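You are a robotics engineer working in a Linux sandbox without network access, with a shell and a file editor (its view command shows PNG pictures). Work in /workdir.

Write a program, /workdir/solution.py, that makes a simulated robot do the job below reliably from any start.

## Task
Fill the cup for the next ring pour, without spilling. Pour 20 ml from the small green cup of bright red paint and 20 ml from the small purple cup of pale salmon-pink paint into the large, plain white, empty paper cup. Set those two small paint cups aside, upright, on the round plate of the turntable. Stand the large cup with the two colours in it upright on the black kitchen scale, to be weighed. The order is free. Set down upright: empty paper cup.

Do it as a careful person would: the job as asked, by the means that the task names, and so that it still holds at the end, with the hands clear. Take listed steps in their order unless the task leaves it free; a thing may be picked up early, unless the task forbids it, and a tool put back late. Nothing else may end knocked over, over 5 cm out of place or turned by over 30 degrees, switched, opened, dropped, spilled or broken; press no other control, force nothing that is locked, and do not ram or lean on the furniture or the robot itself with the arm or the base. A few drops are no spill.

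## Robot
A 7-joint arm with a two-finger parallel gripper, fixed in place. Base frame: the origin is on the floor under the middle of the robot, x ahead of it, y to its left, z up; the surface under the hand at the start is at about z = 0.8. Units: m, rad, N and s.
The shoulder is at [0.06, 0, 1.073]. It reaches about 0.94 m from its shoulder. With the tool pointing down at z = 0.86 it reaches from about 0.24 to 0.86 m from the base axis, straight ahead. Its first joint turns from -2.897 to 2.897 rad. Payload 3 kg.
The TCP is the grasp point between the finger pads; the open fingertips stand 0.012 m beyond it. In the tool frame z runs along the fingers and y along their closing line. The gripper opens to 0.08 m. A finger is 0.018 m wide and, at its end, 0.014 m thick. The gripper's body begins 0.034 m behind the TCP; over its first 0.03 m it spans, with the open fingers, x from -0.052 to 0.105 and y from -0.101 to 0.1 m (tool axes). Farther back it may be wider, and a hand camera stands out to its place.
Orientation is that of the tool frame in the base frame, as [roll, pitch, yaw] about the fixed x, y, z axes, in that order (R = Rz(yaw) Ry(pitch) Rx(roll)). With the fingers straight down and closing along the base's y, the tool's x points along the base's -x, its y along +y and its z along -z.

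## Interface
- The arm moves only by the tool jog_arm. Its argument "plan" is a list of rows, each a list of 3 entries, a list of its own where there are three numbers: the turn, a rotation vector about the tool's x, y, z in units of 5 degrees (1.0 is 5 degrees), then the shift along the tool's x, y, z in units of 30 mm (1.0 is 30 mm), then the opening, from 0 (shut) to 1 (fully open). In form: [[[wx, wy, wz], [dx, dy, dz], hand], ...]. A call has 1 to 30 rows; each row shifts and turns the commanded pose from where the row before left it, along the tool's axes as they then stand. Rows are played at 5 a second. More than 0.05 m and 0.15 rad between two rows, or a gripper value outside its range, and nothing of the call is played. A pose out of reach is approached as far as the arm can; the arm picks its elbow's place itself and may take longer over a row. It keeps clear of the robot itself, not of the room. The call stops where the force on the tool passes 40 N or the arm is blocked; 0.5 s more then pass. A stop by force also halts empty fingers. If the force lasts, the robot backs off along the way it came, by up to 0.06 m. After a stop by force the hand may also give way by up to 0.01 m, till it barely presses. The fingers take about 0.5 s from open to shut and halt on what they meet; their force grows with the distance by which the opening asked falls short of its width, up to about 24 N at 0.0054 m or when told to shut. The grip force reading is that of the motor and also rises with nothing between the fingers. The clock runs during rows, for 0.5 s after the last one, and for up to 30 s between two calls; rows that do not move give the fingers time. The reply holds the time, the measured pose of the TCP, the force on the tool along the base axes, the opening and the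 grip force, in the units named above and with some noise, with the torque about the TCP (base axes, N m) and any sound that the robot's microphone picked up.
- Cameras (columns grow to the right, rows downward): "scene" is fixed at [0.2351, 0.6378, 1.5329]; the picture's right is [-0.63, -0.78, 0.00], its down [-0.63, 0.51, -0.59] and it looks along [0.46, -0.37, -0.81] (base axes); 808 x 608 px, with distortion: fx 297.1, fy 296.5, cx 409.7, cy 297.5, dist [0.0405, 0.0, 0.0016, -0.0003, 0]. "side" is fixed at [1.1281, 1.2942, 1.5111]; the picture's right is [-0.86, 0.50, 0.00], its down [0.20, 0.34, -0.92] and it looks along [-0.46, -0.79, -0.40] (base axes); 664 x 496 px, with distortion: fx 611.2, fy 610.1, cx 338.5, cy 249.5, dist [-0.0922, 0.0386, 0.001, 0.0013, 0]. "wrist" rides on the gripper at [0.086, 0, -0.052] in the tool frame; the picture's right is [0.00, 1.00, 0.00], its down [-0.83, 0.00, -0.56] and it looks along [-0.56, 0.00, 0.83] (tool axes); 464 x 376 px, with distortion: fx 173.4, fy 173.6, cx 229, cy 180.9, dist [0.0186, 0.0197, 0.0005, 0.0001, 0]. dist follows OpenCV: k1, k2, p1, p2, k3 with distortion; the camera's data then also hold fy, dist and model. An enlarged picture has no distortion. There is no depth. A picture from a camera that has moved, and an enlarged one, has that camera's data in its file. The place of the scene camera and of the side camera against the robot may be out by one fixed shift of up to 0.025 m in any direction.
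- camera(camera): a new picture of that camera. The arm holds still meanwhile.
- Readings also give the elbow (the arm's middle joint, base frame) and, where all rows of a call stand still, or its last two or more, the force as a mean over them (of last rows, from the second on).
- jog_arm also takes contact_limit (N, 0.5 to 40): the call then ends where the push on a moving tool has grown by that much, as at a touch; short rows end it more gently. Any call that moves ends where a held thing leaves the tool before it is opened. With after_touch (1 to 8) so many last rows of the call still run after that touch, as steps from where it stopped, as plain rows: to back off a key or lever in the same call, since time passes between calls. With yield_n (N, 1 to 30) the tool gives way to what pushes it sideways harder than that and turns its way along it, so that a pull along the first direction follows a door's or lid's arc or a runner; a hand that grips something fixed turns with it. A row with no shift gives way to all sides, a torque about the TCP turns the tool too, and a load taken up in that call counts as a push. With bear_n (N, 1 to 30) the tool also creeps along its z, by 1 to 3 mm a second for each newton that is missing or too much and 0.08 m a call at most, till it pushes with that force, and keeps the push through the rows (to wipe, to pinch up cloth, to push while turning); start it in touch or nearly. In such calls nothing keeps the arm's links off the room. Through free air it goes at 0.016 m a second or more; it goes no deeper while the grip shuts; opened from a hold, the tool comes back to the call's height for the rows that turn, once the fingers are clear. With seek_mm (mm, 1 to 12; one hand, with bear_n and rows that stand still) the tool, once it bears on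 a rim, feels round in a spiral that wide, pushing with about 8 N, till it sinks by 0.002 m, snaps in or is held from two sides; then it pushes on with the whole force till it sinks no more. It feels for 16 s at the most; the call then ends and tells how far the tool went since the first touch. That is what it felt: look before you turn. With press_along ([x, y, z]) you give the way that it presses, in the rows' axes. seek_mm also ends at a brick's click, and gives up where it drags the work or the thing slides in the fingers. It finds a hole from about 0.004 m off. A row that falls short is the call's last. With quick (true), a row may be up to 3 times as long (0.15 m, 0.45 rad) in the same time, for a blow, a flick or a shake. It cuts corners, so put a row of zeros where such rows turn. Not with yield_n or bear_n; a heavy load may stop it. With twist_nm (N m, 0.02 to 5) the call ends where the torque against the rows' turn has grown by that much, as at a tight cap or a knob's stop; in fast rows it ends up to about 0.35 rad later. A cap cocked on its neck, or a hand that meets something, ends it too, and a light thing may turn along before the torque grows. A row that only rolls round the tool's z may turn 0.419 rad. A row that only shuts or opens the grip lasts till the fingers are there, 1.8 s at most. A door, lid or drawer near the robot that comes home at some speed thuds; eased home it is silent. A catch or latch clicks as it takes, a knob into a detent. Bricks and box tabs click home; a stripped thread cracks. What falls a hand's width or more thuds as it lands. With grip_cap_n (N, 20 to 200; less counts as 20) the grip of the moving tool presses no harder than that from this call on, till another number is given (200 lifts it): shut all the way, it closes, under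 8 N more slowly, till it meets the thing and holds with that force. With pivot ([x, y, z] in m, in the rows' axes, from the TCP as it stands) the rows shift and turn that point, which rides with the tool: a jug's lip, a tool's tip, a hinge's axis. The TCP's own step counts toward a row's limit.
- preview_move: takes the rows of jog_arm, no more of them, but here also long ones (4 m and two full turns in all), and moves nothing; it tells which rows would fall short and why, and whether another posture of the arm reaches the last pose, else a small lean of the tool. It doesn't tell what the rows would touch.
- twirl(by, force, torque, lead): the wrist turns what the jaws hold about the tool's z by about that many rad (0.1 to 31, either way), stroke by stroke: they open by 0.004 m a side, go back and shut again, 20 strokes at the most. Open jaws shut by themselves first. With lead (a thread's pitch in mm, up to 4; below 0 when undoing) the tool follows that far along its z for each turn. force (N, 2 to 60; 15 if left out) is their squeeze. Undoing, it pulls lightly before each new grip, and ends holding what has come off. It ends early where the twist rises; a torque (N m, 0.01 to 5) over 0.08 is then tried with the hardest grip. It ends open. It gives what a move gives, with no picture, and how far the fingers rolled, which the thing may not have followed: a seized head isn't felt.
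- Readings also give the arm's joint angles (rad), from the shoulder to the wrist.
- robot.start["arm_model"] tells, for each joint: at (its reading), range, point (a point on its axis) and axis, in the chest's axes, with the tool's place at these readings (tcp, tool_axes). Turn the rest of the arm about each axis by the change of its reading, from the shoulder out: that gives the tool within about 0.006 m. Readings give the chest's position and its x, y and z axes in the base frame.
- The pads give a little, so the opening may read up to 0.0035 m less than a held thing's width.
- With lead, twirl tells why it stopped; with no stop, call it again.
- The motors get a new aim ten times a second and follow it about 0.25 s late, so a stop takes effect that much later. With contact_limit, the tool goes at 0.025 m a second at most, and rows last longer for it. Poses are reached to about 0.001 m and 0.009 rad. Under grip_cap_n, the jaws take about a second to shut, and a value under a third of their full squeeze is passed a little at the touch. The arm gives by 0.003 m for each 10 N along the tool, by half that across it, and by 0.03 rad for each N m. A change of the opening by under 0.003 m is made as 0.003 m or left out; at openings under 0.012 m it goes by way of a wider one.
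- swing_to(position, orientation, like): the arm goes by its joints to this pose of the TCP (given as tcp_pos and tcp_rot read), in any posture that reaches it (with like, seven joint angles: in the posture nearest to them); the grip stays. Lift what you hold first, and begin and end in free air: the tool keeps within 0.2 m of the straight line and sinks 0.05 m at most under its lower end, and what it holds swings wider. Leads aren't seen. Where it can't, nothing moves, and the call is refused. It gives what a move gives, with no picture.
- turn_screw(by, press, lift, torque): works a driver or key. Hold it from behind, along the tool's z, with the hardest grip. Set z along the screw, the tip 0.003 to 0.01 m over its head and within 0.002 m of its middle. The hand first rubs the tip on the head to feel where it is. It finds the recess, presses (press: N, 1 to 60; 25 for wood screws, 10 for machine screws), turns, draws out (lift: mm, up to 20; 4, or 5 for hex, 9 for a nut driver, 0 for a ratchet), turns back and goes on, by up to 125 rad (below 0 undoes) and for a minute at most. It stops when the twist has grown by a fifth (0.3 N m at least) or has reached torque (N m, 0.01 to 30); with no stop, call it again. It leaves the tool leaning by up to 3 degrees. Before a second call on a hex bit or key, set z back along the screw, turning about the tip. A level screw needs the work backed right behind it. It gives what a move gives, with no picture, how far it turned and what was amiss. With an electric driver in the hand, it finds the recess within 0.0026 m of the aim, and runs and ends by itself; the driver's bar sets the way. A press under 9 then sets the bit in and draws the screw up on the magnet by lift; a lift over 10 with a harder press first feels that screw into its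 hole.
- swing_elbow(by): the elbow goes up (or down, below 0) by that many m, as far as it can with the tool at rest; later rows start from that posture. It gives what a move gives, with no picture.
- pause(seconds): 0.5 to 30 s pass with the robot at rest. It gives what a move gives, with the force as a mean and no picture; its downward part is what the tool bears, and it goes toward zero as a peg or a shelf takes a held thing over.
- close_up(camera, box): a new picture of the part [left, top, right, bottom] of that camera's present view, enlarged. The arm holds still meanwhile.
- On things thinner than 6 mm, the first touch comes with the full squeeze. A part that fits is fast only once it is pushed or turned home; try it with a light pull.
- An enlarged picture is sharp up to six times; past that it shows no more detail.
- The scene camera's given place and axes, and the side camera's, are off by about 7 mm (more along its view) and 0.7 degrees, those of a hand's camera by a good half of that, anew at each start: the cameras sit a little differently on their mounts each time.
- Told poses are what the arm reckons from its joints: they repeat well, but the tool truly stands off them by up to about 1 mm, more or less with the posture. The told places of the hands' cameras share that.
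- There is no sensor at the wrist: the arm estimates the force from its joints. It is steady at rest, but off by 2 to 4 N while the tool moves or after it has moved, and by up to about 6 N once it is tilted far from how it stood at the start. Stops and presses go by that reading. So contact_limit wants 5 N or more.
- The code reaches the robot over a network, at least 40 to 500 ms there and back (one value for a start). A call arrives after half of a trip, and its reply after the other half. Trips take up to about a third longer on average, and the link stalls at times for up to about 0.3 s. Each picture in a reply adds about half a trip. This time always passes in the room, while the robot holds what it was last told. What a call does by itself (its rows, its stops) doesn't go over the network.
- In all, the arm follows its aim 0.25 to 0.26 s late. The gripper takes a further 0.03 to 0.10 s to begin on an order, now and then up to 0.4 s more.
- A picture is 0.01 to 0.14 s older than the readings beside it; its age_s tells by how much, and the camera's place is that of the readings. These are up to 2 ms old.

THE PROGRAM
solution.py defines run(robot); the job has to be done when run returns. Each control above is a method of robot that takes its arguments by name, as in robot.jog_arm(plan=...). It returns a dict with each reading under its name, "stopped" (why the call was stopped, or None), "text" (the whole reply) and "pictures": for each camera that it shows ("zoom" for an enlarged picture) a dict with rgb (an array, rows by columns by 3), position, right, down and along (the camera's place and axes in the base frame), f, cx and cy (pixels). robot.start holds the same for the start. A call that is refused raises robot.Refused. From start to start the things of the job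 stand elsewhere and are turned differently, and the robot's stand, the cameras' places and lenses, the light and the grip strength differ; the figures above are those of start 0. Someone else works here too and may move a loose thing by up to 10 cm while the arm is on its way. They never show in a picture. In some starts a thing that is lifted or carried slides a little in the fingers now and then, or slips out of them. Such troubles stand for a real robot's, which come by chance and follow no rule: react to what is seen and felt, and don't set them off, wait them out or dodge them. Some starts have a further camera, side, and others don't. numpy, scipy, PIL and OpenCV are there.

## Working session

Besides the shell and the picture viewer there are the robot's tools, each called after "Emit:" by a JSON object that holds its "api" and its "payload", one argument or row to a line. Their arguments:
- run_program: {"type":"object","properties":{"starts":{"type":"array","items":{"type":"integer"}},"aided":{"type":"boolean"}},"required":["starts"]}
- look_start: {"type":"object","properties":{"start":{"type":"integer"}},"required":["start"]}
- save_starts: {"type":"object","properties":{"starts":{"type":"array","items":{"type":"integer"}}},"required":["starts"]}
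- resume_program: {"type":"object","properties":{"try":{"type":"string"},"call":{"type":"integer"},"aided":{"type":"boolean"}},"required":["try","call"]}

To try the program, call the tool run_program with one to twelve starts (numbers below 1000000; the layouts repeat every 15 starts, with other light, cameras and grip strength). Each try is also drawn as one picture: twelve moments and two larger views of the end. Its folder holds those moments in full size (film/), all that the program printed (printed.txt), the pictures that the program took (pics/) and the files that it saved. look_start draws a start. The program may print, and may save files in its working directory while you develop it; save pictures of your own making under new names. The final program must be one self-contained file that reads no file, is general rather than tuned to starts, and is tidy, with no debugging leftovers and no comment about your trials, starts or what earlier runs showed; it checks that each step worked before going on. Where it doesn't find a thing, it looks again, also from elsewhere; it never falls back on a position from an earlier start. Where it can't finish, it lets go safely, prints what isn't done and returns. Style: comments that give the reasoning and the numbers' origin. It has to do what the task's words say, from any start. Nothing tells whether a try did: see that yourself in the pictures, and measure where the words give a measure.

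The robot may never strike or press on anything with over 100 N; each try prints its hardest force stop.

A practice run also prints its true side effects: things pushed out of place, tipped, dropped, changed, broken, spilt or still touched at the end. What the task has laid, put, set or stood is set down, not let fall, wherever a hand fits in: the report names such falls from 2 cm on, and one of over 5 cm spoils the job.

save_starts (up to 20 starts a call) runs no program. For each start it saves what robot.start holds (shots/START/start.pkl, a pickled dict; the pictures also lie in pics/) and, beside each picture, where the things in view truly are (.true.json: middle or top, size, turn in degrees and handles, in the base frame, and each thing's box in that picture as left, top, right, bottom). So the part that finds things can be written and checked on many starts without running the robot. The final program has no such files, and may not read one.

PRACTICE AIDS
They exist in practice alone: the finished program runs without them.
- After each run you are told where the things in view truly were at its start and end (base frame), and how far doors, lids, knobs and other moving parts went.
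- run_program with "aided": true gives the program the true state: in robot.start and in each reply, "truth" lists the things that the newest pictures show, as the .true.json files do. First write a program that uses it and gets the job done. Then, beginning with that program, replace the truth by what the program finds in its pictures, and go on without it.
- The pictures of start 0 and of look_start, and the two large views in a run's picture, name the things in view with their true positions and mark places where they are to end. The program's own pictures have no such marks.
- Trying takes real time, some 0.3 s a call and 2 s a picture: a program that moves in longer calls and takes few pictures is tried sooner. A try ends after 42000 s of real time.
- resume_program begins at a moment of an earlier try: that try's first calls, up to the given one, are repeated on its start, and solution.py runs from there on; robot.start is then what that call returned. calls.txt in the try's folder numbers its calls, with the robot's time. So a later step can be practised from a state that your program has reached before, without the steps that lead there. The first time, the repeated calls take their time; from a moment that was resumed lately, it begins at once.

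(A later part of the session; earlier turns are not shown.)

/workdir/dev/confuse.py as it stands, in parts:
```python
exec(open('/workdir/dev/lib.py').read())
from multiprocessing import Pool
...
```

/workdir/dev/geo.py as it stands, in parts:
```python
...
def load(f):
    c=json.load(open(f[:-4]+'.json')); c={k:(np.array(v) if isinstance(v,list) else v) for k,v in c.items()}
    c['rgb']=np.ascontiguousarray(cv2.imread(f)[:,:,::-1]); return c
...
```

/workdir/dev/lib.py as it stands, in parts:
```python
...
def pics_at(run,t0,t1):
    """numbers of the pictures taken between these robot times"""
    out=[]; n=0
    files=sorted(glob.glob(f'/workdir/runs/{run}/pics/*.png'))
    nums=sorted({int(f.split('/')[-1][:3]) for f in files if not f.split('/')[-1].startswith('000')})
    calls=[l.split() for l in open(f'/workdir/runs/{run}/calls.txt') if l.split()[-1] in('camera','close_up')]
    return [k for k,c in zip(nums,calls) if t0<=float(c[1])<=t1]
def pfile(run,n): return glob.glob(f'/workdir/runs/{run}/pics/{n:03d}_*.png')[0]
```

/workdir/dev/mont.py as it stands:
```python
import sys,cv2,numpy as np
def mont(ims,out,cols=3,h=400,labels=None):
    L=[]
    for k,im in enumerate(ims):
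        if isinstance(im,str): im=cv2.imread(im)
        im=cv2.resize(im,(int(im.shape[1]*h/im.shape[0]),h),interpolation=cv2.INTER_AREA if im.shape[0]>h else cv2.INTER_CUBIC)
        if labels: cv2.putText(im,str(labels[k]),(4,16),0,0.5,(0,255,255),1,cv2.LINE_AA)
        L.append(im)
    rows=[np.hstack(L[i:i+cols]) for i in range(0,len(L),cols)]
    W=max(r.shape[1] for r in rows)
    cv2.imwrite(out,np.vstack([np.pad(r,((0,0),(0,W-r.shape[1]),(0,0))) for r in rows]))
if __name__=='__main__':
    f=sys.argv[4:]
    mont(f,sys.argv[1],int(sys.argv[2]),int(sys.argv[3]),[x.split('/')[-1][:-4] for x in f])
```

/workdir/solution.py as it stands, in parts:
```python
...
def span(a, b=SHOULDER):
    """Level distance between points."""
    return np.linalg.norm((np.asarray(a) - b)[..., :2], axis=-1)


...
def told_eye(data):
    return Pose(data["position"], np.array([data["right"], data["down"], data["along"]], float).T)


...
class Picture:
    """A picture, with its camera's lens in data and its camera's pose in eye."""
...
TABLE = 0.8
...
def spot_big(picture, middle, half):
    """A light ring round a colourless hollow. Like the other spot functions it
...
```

View /workdir/v/a.png

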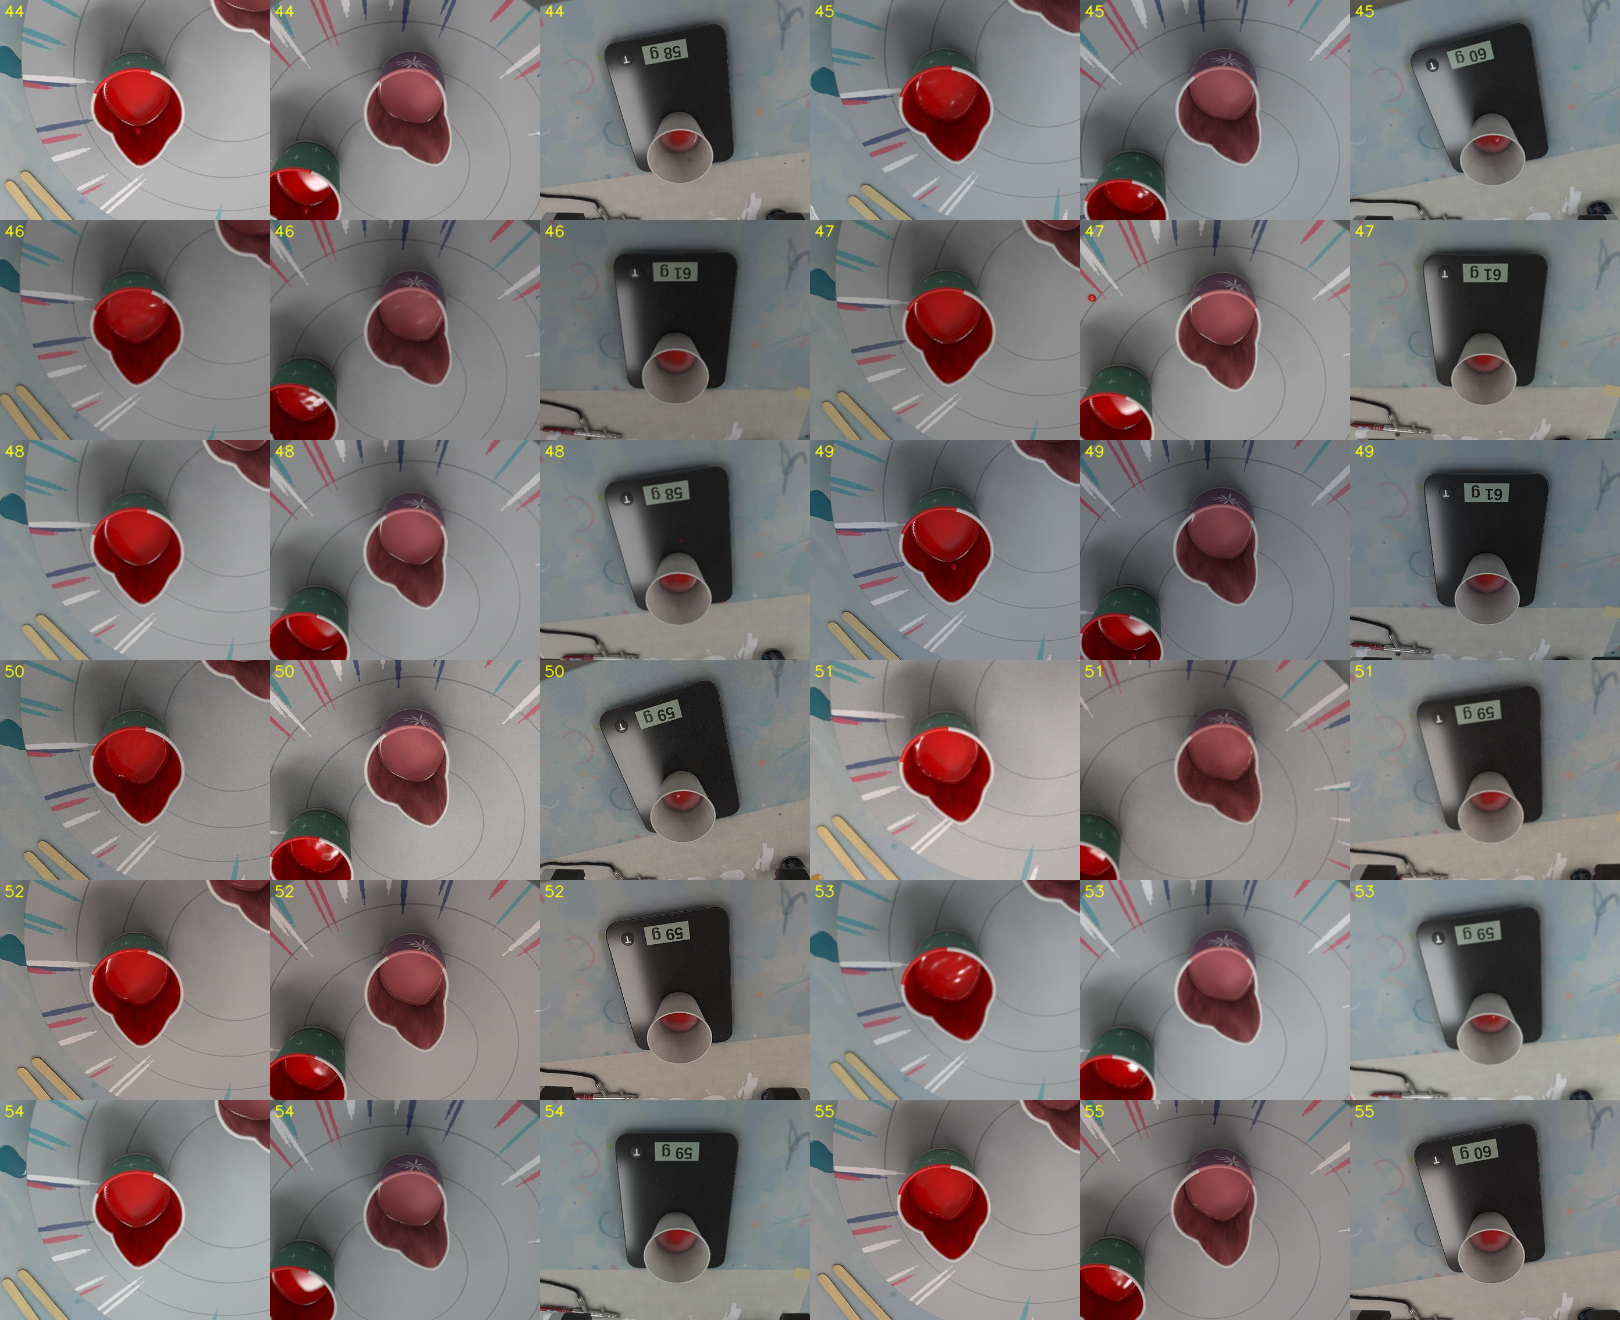

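View /workdir/runs/022_start47/film.png

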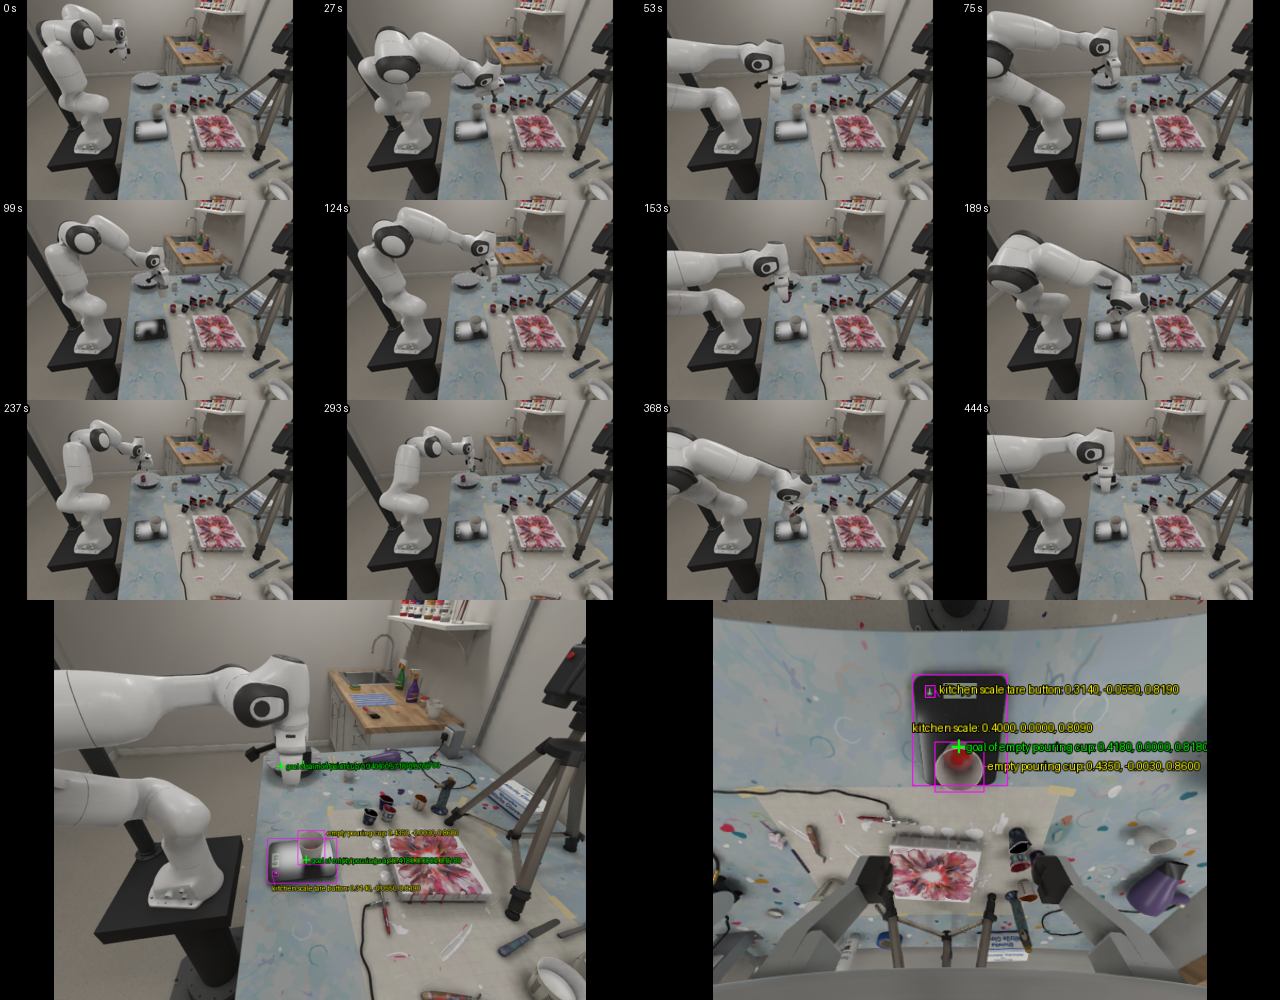

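Emit:
{"api": "run_program", "payload": {
  "starts": [56,57,58]
}}

```text
start 56: the program ran to its end; ended at 420 s after 383 calls; force stops 0; side effects: none; picture: runs/023_start56/film.png
truly, at the start (base frame, m): red paint cup middle [0.811, 0.15, 0.827], turned -90.0 degrees; empty pouring cup middle [0.245, 0.301, 0.842], turned -80.0 degrees; turntable plate top [0.35, 0.53, 0.87], turned -90.0 degrees; salmon paint cup middle [0.524, 0.026, 0.827], turned 175.0 degrees; kitchen scale pan top [0.368, -0.1, 0.818], turned -90.0 degrees; turntable middle [0.35, 0.53, 0.866], turned to -0.0 degrees (shut 0.0, open 360.0); turntable base middle [0.35, 0.53, 0.826], turned -90.0 degrees; small empty cup middle [0.62, 0.41, 0.827], turned -90.0 degrees; stir stick middle [0.552, 0.593, 0.801], turned -88.0 degrees; stir stick middle [0.576, 0.593, 0.801], turned -94.0 degrees
truly, at the end (base frame, m): red paint cup middle [0.412, 0.497, 0.898], turned 43.0 degrees; empty pouring cup middle [0.386, -0.099, 0.86], turned -139.0 degrees; turntable plate top [0.35, 0.53, 0.87], turned -91.0 degrees; salmon paint cup middle [0.313, 0.472, 0.898], turned 32.0 degrees; kitchen scale pan top [0.368, -0.1, 0.818], turned -90.0 degrees; kitchen scale middle [0.35, -0.1, 0.809], turned -90.0 degrees; kitchen scale tare button middle [0.264, -0.155, 0.819], slid to -0.0 (shut 0.0, open 0.002)
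truly, parts that move: turntable turns from 0 (shut) to 360 (open) degrees: -0 at the start, -0.7 to -0 on the way, -0.7 at the end; kitchen scale tare button slides from 0 (shut) to 2 (open) mm: -0 at the start, -0 to -0 on the way, -0 at the end; airbrush trigger slides from 0 (shut) to 4 (open) mm: -0 at the start, -0 to -0 on the way, -0 at the end; second leg lock turns from 0 (shut) to 70 (open) degrees: -0 at the start, -0 to -0 on the way, -0 at the end; torch gas knob turns from 0 (shut) to 120 (open) degrees: 0 at the start, 0 to 0 on the way, 0 at the end; torch ignition button slides from 0 (shut) to 5 (open) mm: -0 at the start, -0 to -0 on the way, -0 at the end; second tripod leg slides from 0 (shut) to 180 (open) mm: -0 at the start, -0 to -0 on the way, -0 at the end
Poured 26 g from the purple cup of salmon paint.
Poured 26 g from the green cup of red paint.

start 57: the program ran to its end; ended at 383 s after 366 calls; force stops 0; side effects: none; picture: runs/023_start57/film.png
truly, at the start (base frame, m): red paint cup middle [0.786, 0.167, 0.827], turned 9.0 degrees; empty pouring cup middle [0.425, 0.44, 0.842], turned 108.0 degrees; turntable plate top [0.35, 0.63, 0.87], turned -90.0 degrees; salmon paint cup middle [0.529, 0.143, 0.827], turned -117.0 degrees; kitchen scale pan top [0.368, 0.0, 0.818], turned -90.0 degrees; kitchen scale middle [0.35, 0.0, 0.809], turned -90.0 degrees; kitchen scale tare button middle [0.264, -0.055, 0.819], slid to -0.0 (shut 0.0, open 0.002); navy paint cup middle [0.632, 0.163, 0.827], turned -90.0 degrees
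truly, at the end (base frame, m): red paint cup middle [0.41, 0.598, 0.898], turned 57.0 degrees; empty pouring cup middle [0.384, -0.001, 0.86], turned 76.0 degrees; turntable plate top [0.35, 0.63, 0.87], turned -90.0 degrees; salmon paint cup middle [0.312, 0.575, 0.898], turned 32.0 degrees; kitchen scale pan top [0.368, 0.0, 0.818], turned -90.0 degrees; kitchen scale middle [0.35, 0.0, 0.809], turned -90.0 degrees; kitchen scale tare button middle [0.264, -0.055, 0.819], slid to -0.0 (shut 0.0, open 0.002)
truly, parts that move: kitchen scale tare button slides from 0 (shut) to 2 (open) mm: -0 at the start, -0 to -0 on the way, -0 at the end; airbrush trigger slides from 0 (shut) to 4 (open) mm: -0 at the start, -0 to -0 on the way, -0 at the end; turntable turns from 0 (shut) to 360 (open) degrees: -0 at the start, -0.3 to -0 on the way, -0.3 at the end; torch gas knob turns from 0 (shut) to 120 (open) degrees: 0 at the start, 0 to 0 on the way, 0 at the end; second leg lock turns from 0 (shut) to 70 (open) degrees: -0 at the start, -0 to -0 on the way, -0 at the end; second tripod leg slides from 0 (shut) to 180 (open) mm: -0 at the start, -0 to -0 on the way, -0 at the end; camcorder turns from 0 (shut) to -70 (open) degrees: 0.1 at the start, 0.1 to 0.1 on the way, 0.1 at the end
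Setback: the large white cup is no longer under the hand
Poured 25 g from the purple cup of salmon paint.
Poured 26 g from the green cup of red paint.

start 58: the program ran to its end; ended at 415 s after 385 calls; force stops 0; side effects: none; picture: runs/023_start58/film.png
truly, at the start (base frame, m): red paint cup middle [0.847, 0.067, 0.827], turned -129.0 degrees; empty pouring cup middle [0.5, 0.276, 0.842], turned 158.0 degrees; turntable plate top [0.4, 0.58, 0.87], turned -90.0 degrees; salmon paint cup middle [0.557, -0.031, 0.827], turned -170.0 degrees; kitchen scale pan top [0.418, -0.05, 0.818], turned -90.0 degrees; turntable middle [0.4, 0.58, 0.866], turned to -0.0 degrees (shut 0.0, open 360.0); turntable base middle [0.4, 0.58, 0.826], turned -90.0 degrees
truly, at the end (base frame, m): red paint cup middle [0.462, 0.546, 0.898], turned 42.0 degrees; empty pouring cup middle [0.433, -0.051, 0.86], turned 130.0 degrees; turntable plate top [0.4, 0.58, 0.87], turned -89.0 degrees; salmon paint cup middle [0.363, 0.521, 0.898], turned 34.0 degrees; kitchen scale pan top [0.418, -0.05, 0.818], turned -90.0 degrees; kitchen scale middle [0.4, -0.05, 0.809], turned -90.0 degrees; kitchen scale tare button middle [0.314, -0.105, 0.819], slid to -0.0 (shut 0.0, open 0.002)
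truly, parts that move: turntable turns from 0 (shut) to 360 (open) degrees: -0 at the start, -0.1 to 0.6 on the way, 0.6 at the end; kitchen scale tare button slides from 0 (shut) to 2 (open) mm: -0 at the start, -0 to -0 on the way, -0 at the end; airbrush trigger slides from 0 (shut) to 4 (open) mm: -0 at the start, -0 to -0 on the way, -0 at the end; torch gas knob turns from 0 (shut) to 120 (open) degrees: 0 at the start, 0 to 0 on the way, 0 at the end; second leg lock turns from 0 (shut) to 70 (open) degrees: -0 at the start, -0 to -0 on the way, -0 at the end; second tripod leg slides from 0 (shut) to 180 (open) mm: -0 at the start, -0 to -0 on the way, -0 at the end; record button slides from 0 (shut) to 2 (open) mm: -0 at the start, -0 to -0 on the way, -0 at the end; camcorder turns from 0 (shut) to -70 (open) degrees: 0.1 at the start, 0.1 to 0.1 on the way, 0.1 at the end
Poured 26 g from the purple cup of salmon paint.
Poured 26 g from the green cup of red paint.
```

```bash
cd /workdir && cat > v/t.py <<'EOF'
exec(open('/workdir/dev/lib.py').read())
log=lambda *a:None
# where the large cup stands in the early pictures of the two tries with a setback
for s,true in ((47,[0.461,0.149]),(48,[0.421,0.206])):
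    run=f'022_start{s}'; out=[]
    for n in pics_at(run,35,100):
        f=pfile(run,n)
        if 'zoom' not in f: continue
        d=load(f); P=Picture(d,told_eye(d))
        if P.eye.p[2]<1.13: continue
        found=spot_big(P,np.array([*true,TABLE]),0.16)
        if found and found[0][0]>0.5: out.append((n,int(1000*span(found[0][1].p,np.array([*true,0])))))
    print(s,'picture, mm from its start place:',out)
ims=[];lab=[]
for s in (56,57,58):
    f=sorted(glob.glob(f'/workdir/runs/023_start{s}/pics/*_zoom.png'))[-4:]
    for x in f: ims.append(cv2.resize(cv2.imread(x),(270,220))); lab.append(f'{s}')
mont(ims,'/workdir/v/a.png',4,220,lab)
EOF
python3 v/t.py; md5sum solution.py runs/023_start56/solution.py
```

```text
47 picture, mm from its start place: [(49, 4), (52, 5), (53, 4), (55, 5), (58, 4), (60, 4), (62, 5), (77, 89), (80, 91), (81, 91), (83, 91), (86, 90), (88, 90), (90, 91)]
48 picture, mm from its start place: [(52, 5), (53, 5), (56, 6), (58, 5), (60, 5), (63, 6), (77, 63), (80, 61), (81, 61), (84, 60), (86, 62), (88, 63), (91, 61)]
fe1f25b4f7651eaa2c1022f39a12aeb0  solution.py
fe1f25b4f7651eaa2c1022f39a12aeb0  runs/023_start56/solution.py
```

View /workdir/v/a.png

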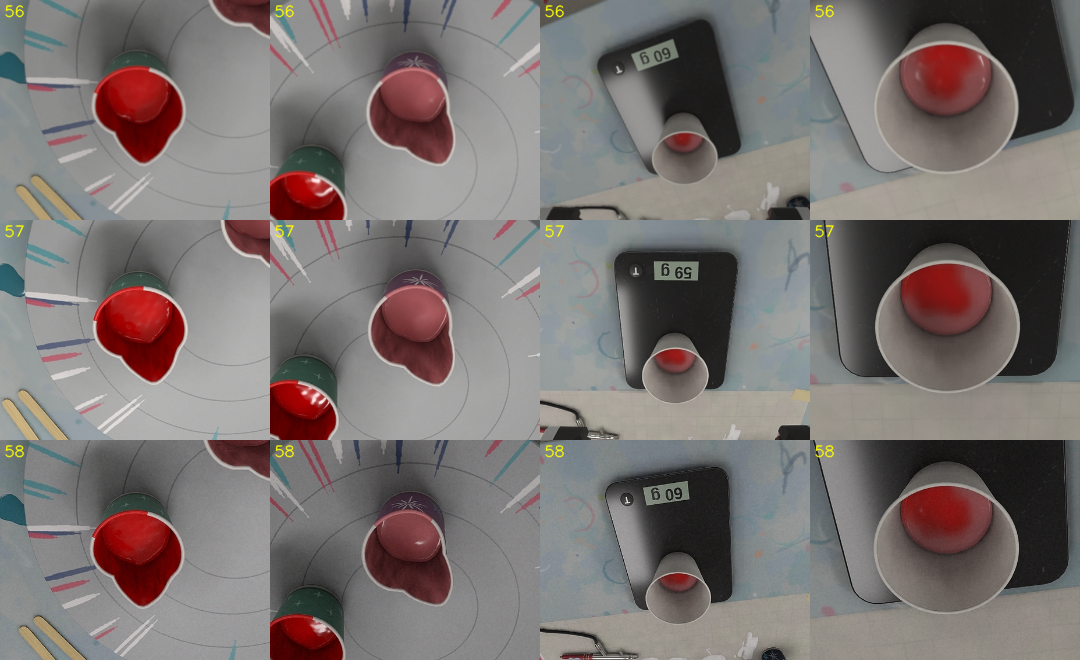

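```bash
cd /workdir && md5sum solution.py && wc -l solution.py && python3 -c "import ast;ast.parse(open('solution.py').read());print('parses')" && grep -nE "open\(|np\.load|pickle|imread|imwrite|truth" solution.py | head
```

```text
fe1f25b4f7651eaa2c1022f39a12aeb0  solution.py
1427 solution.py
parses
```

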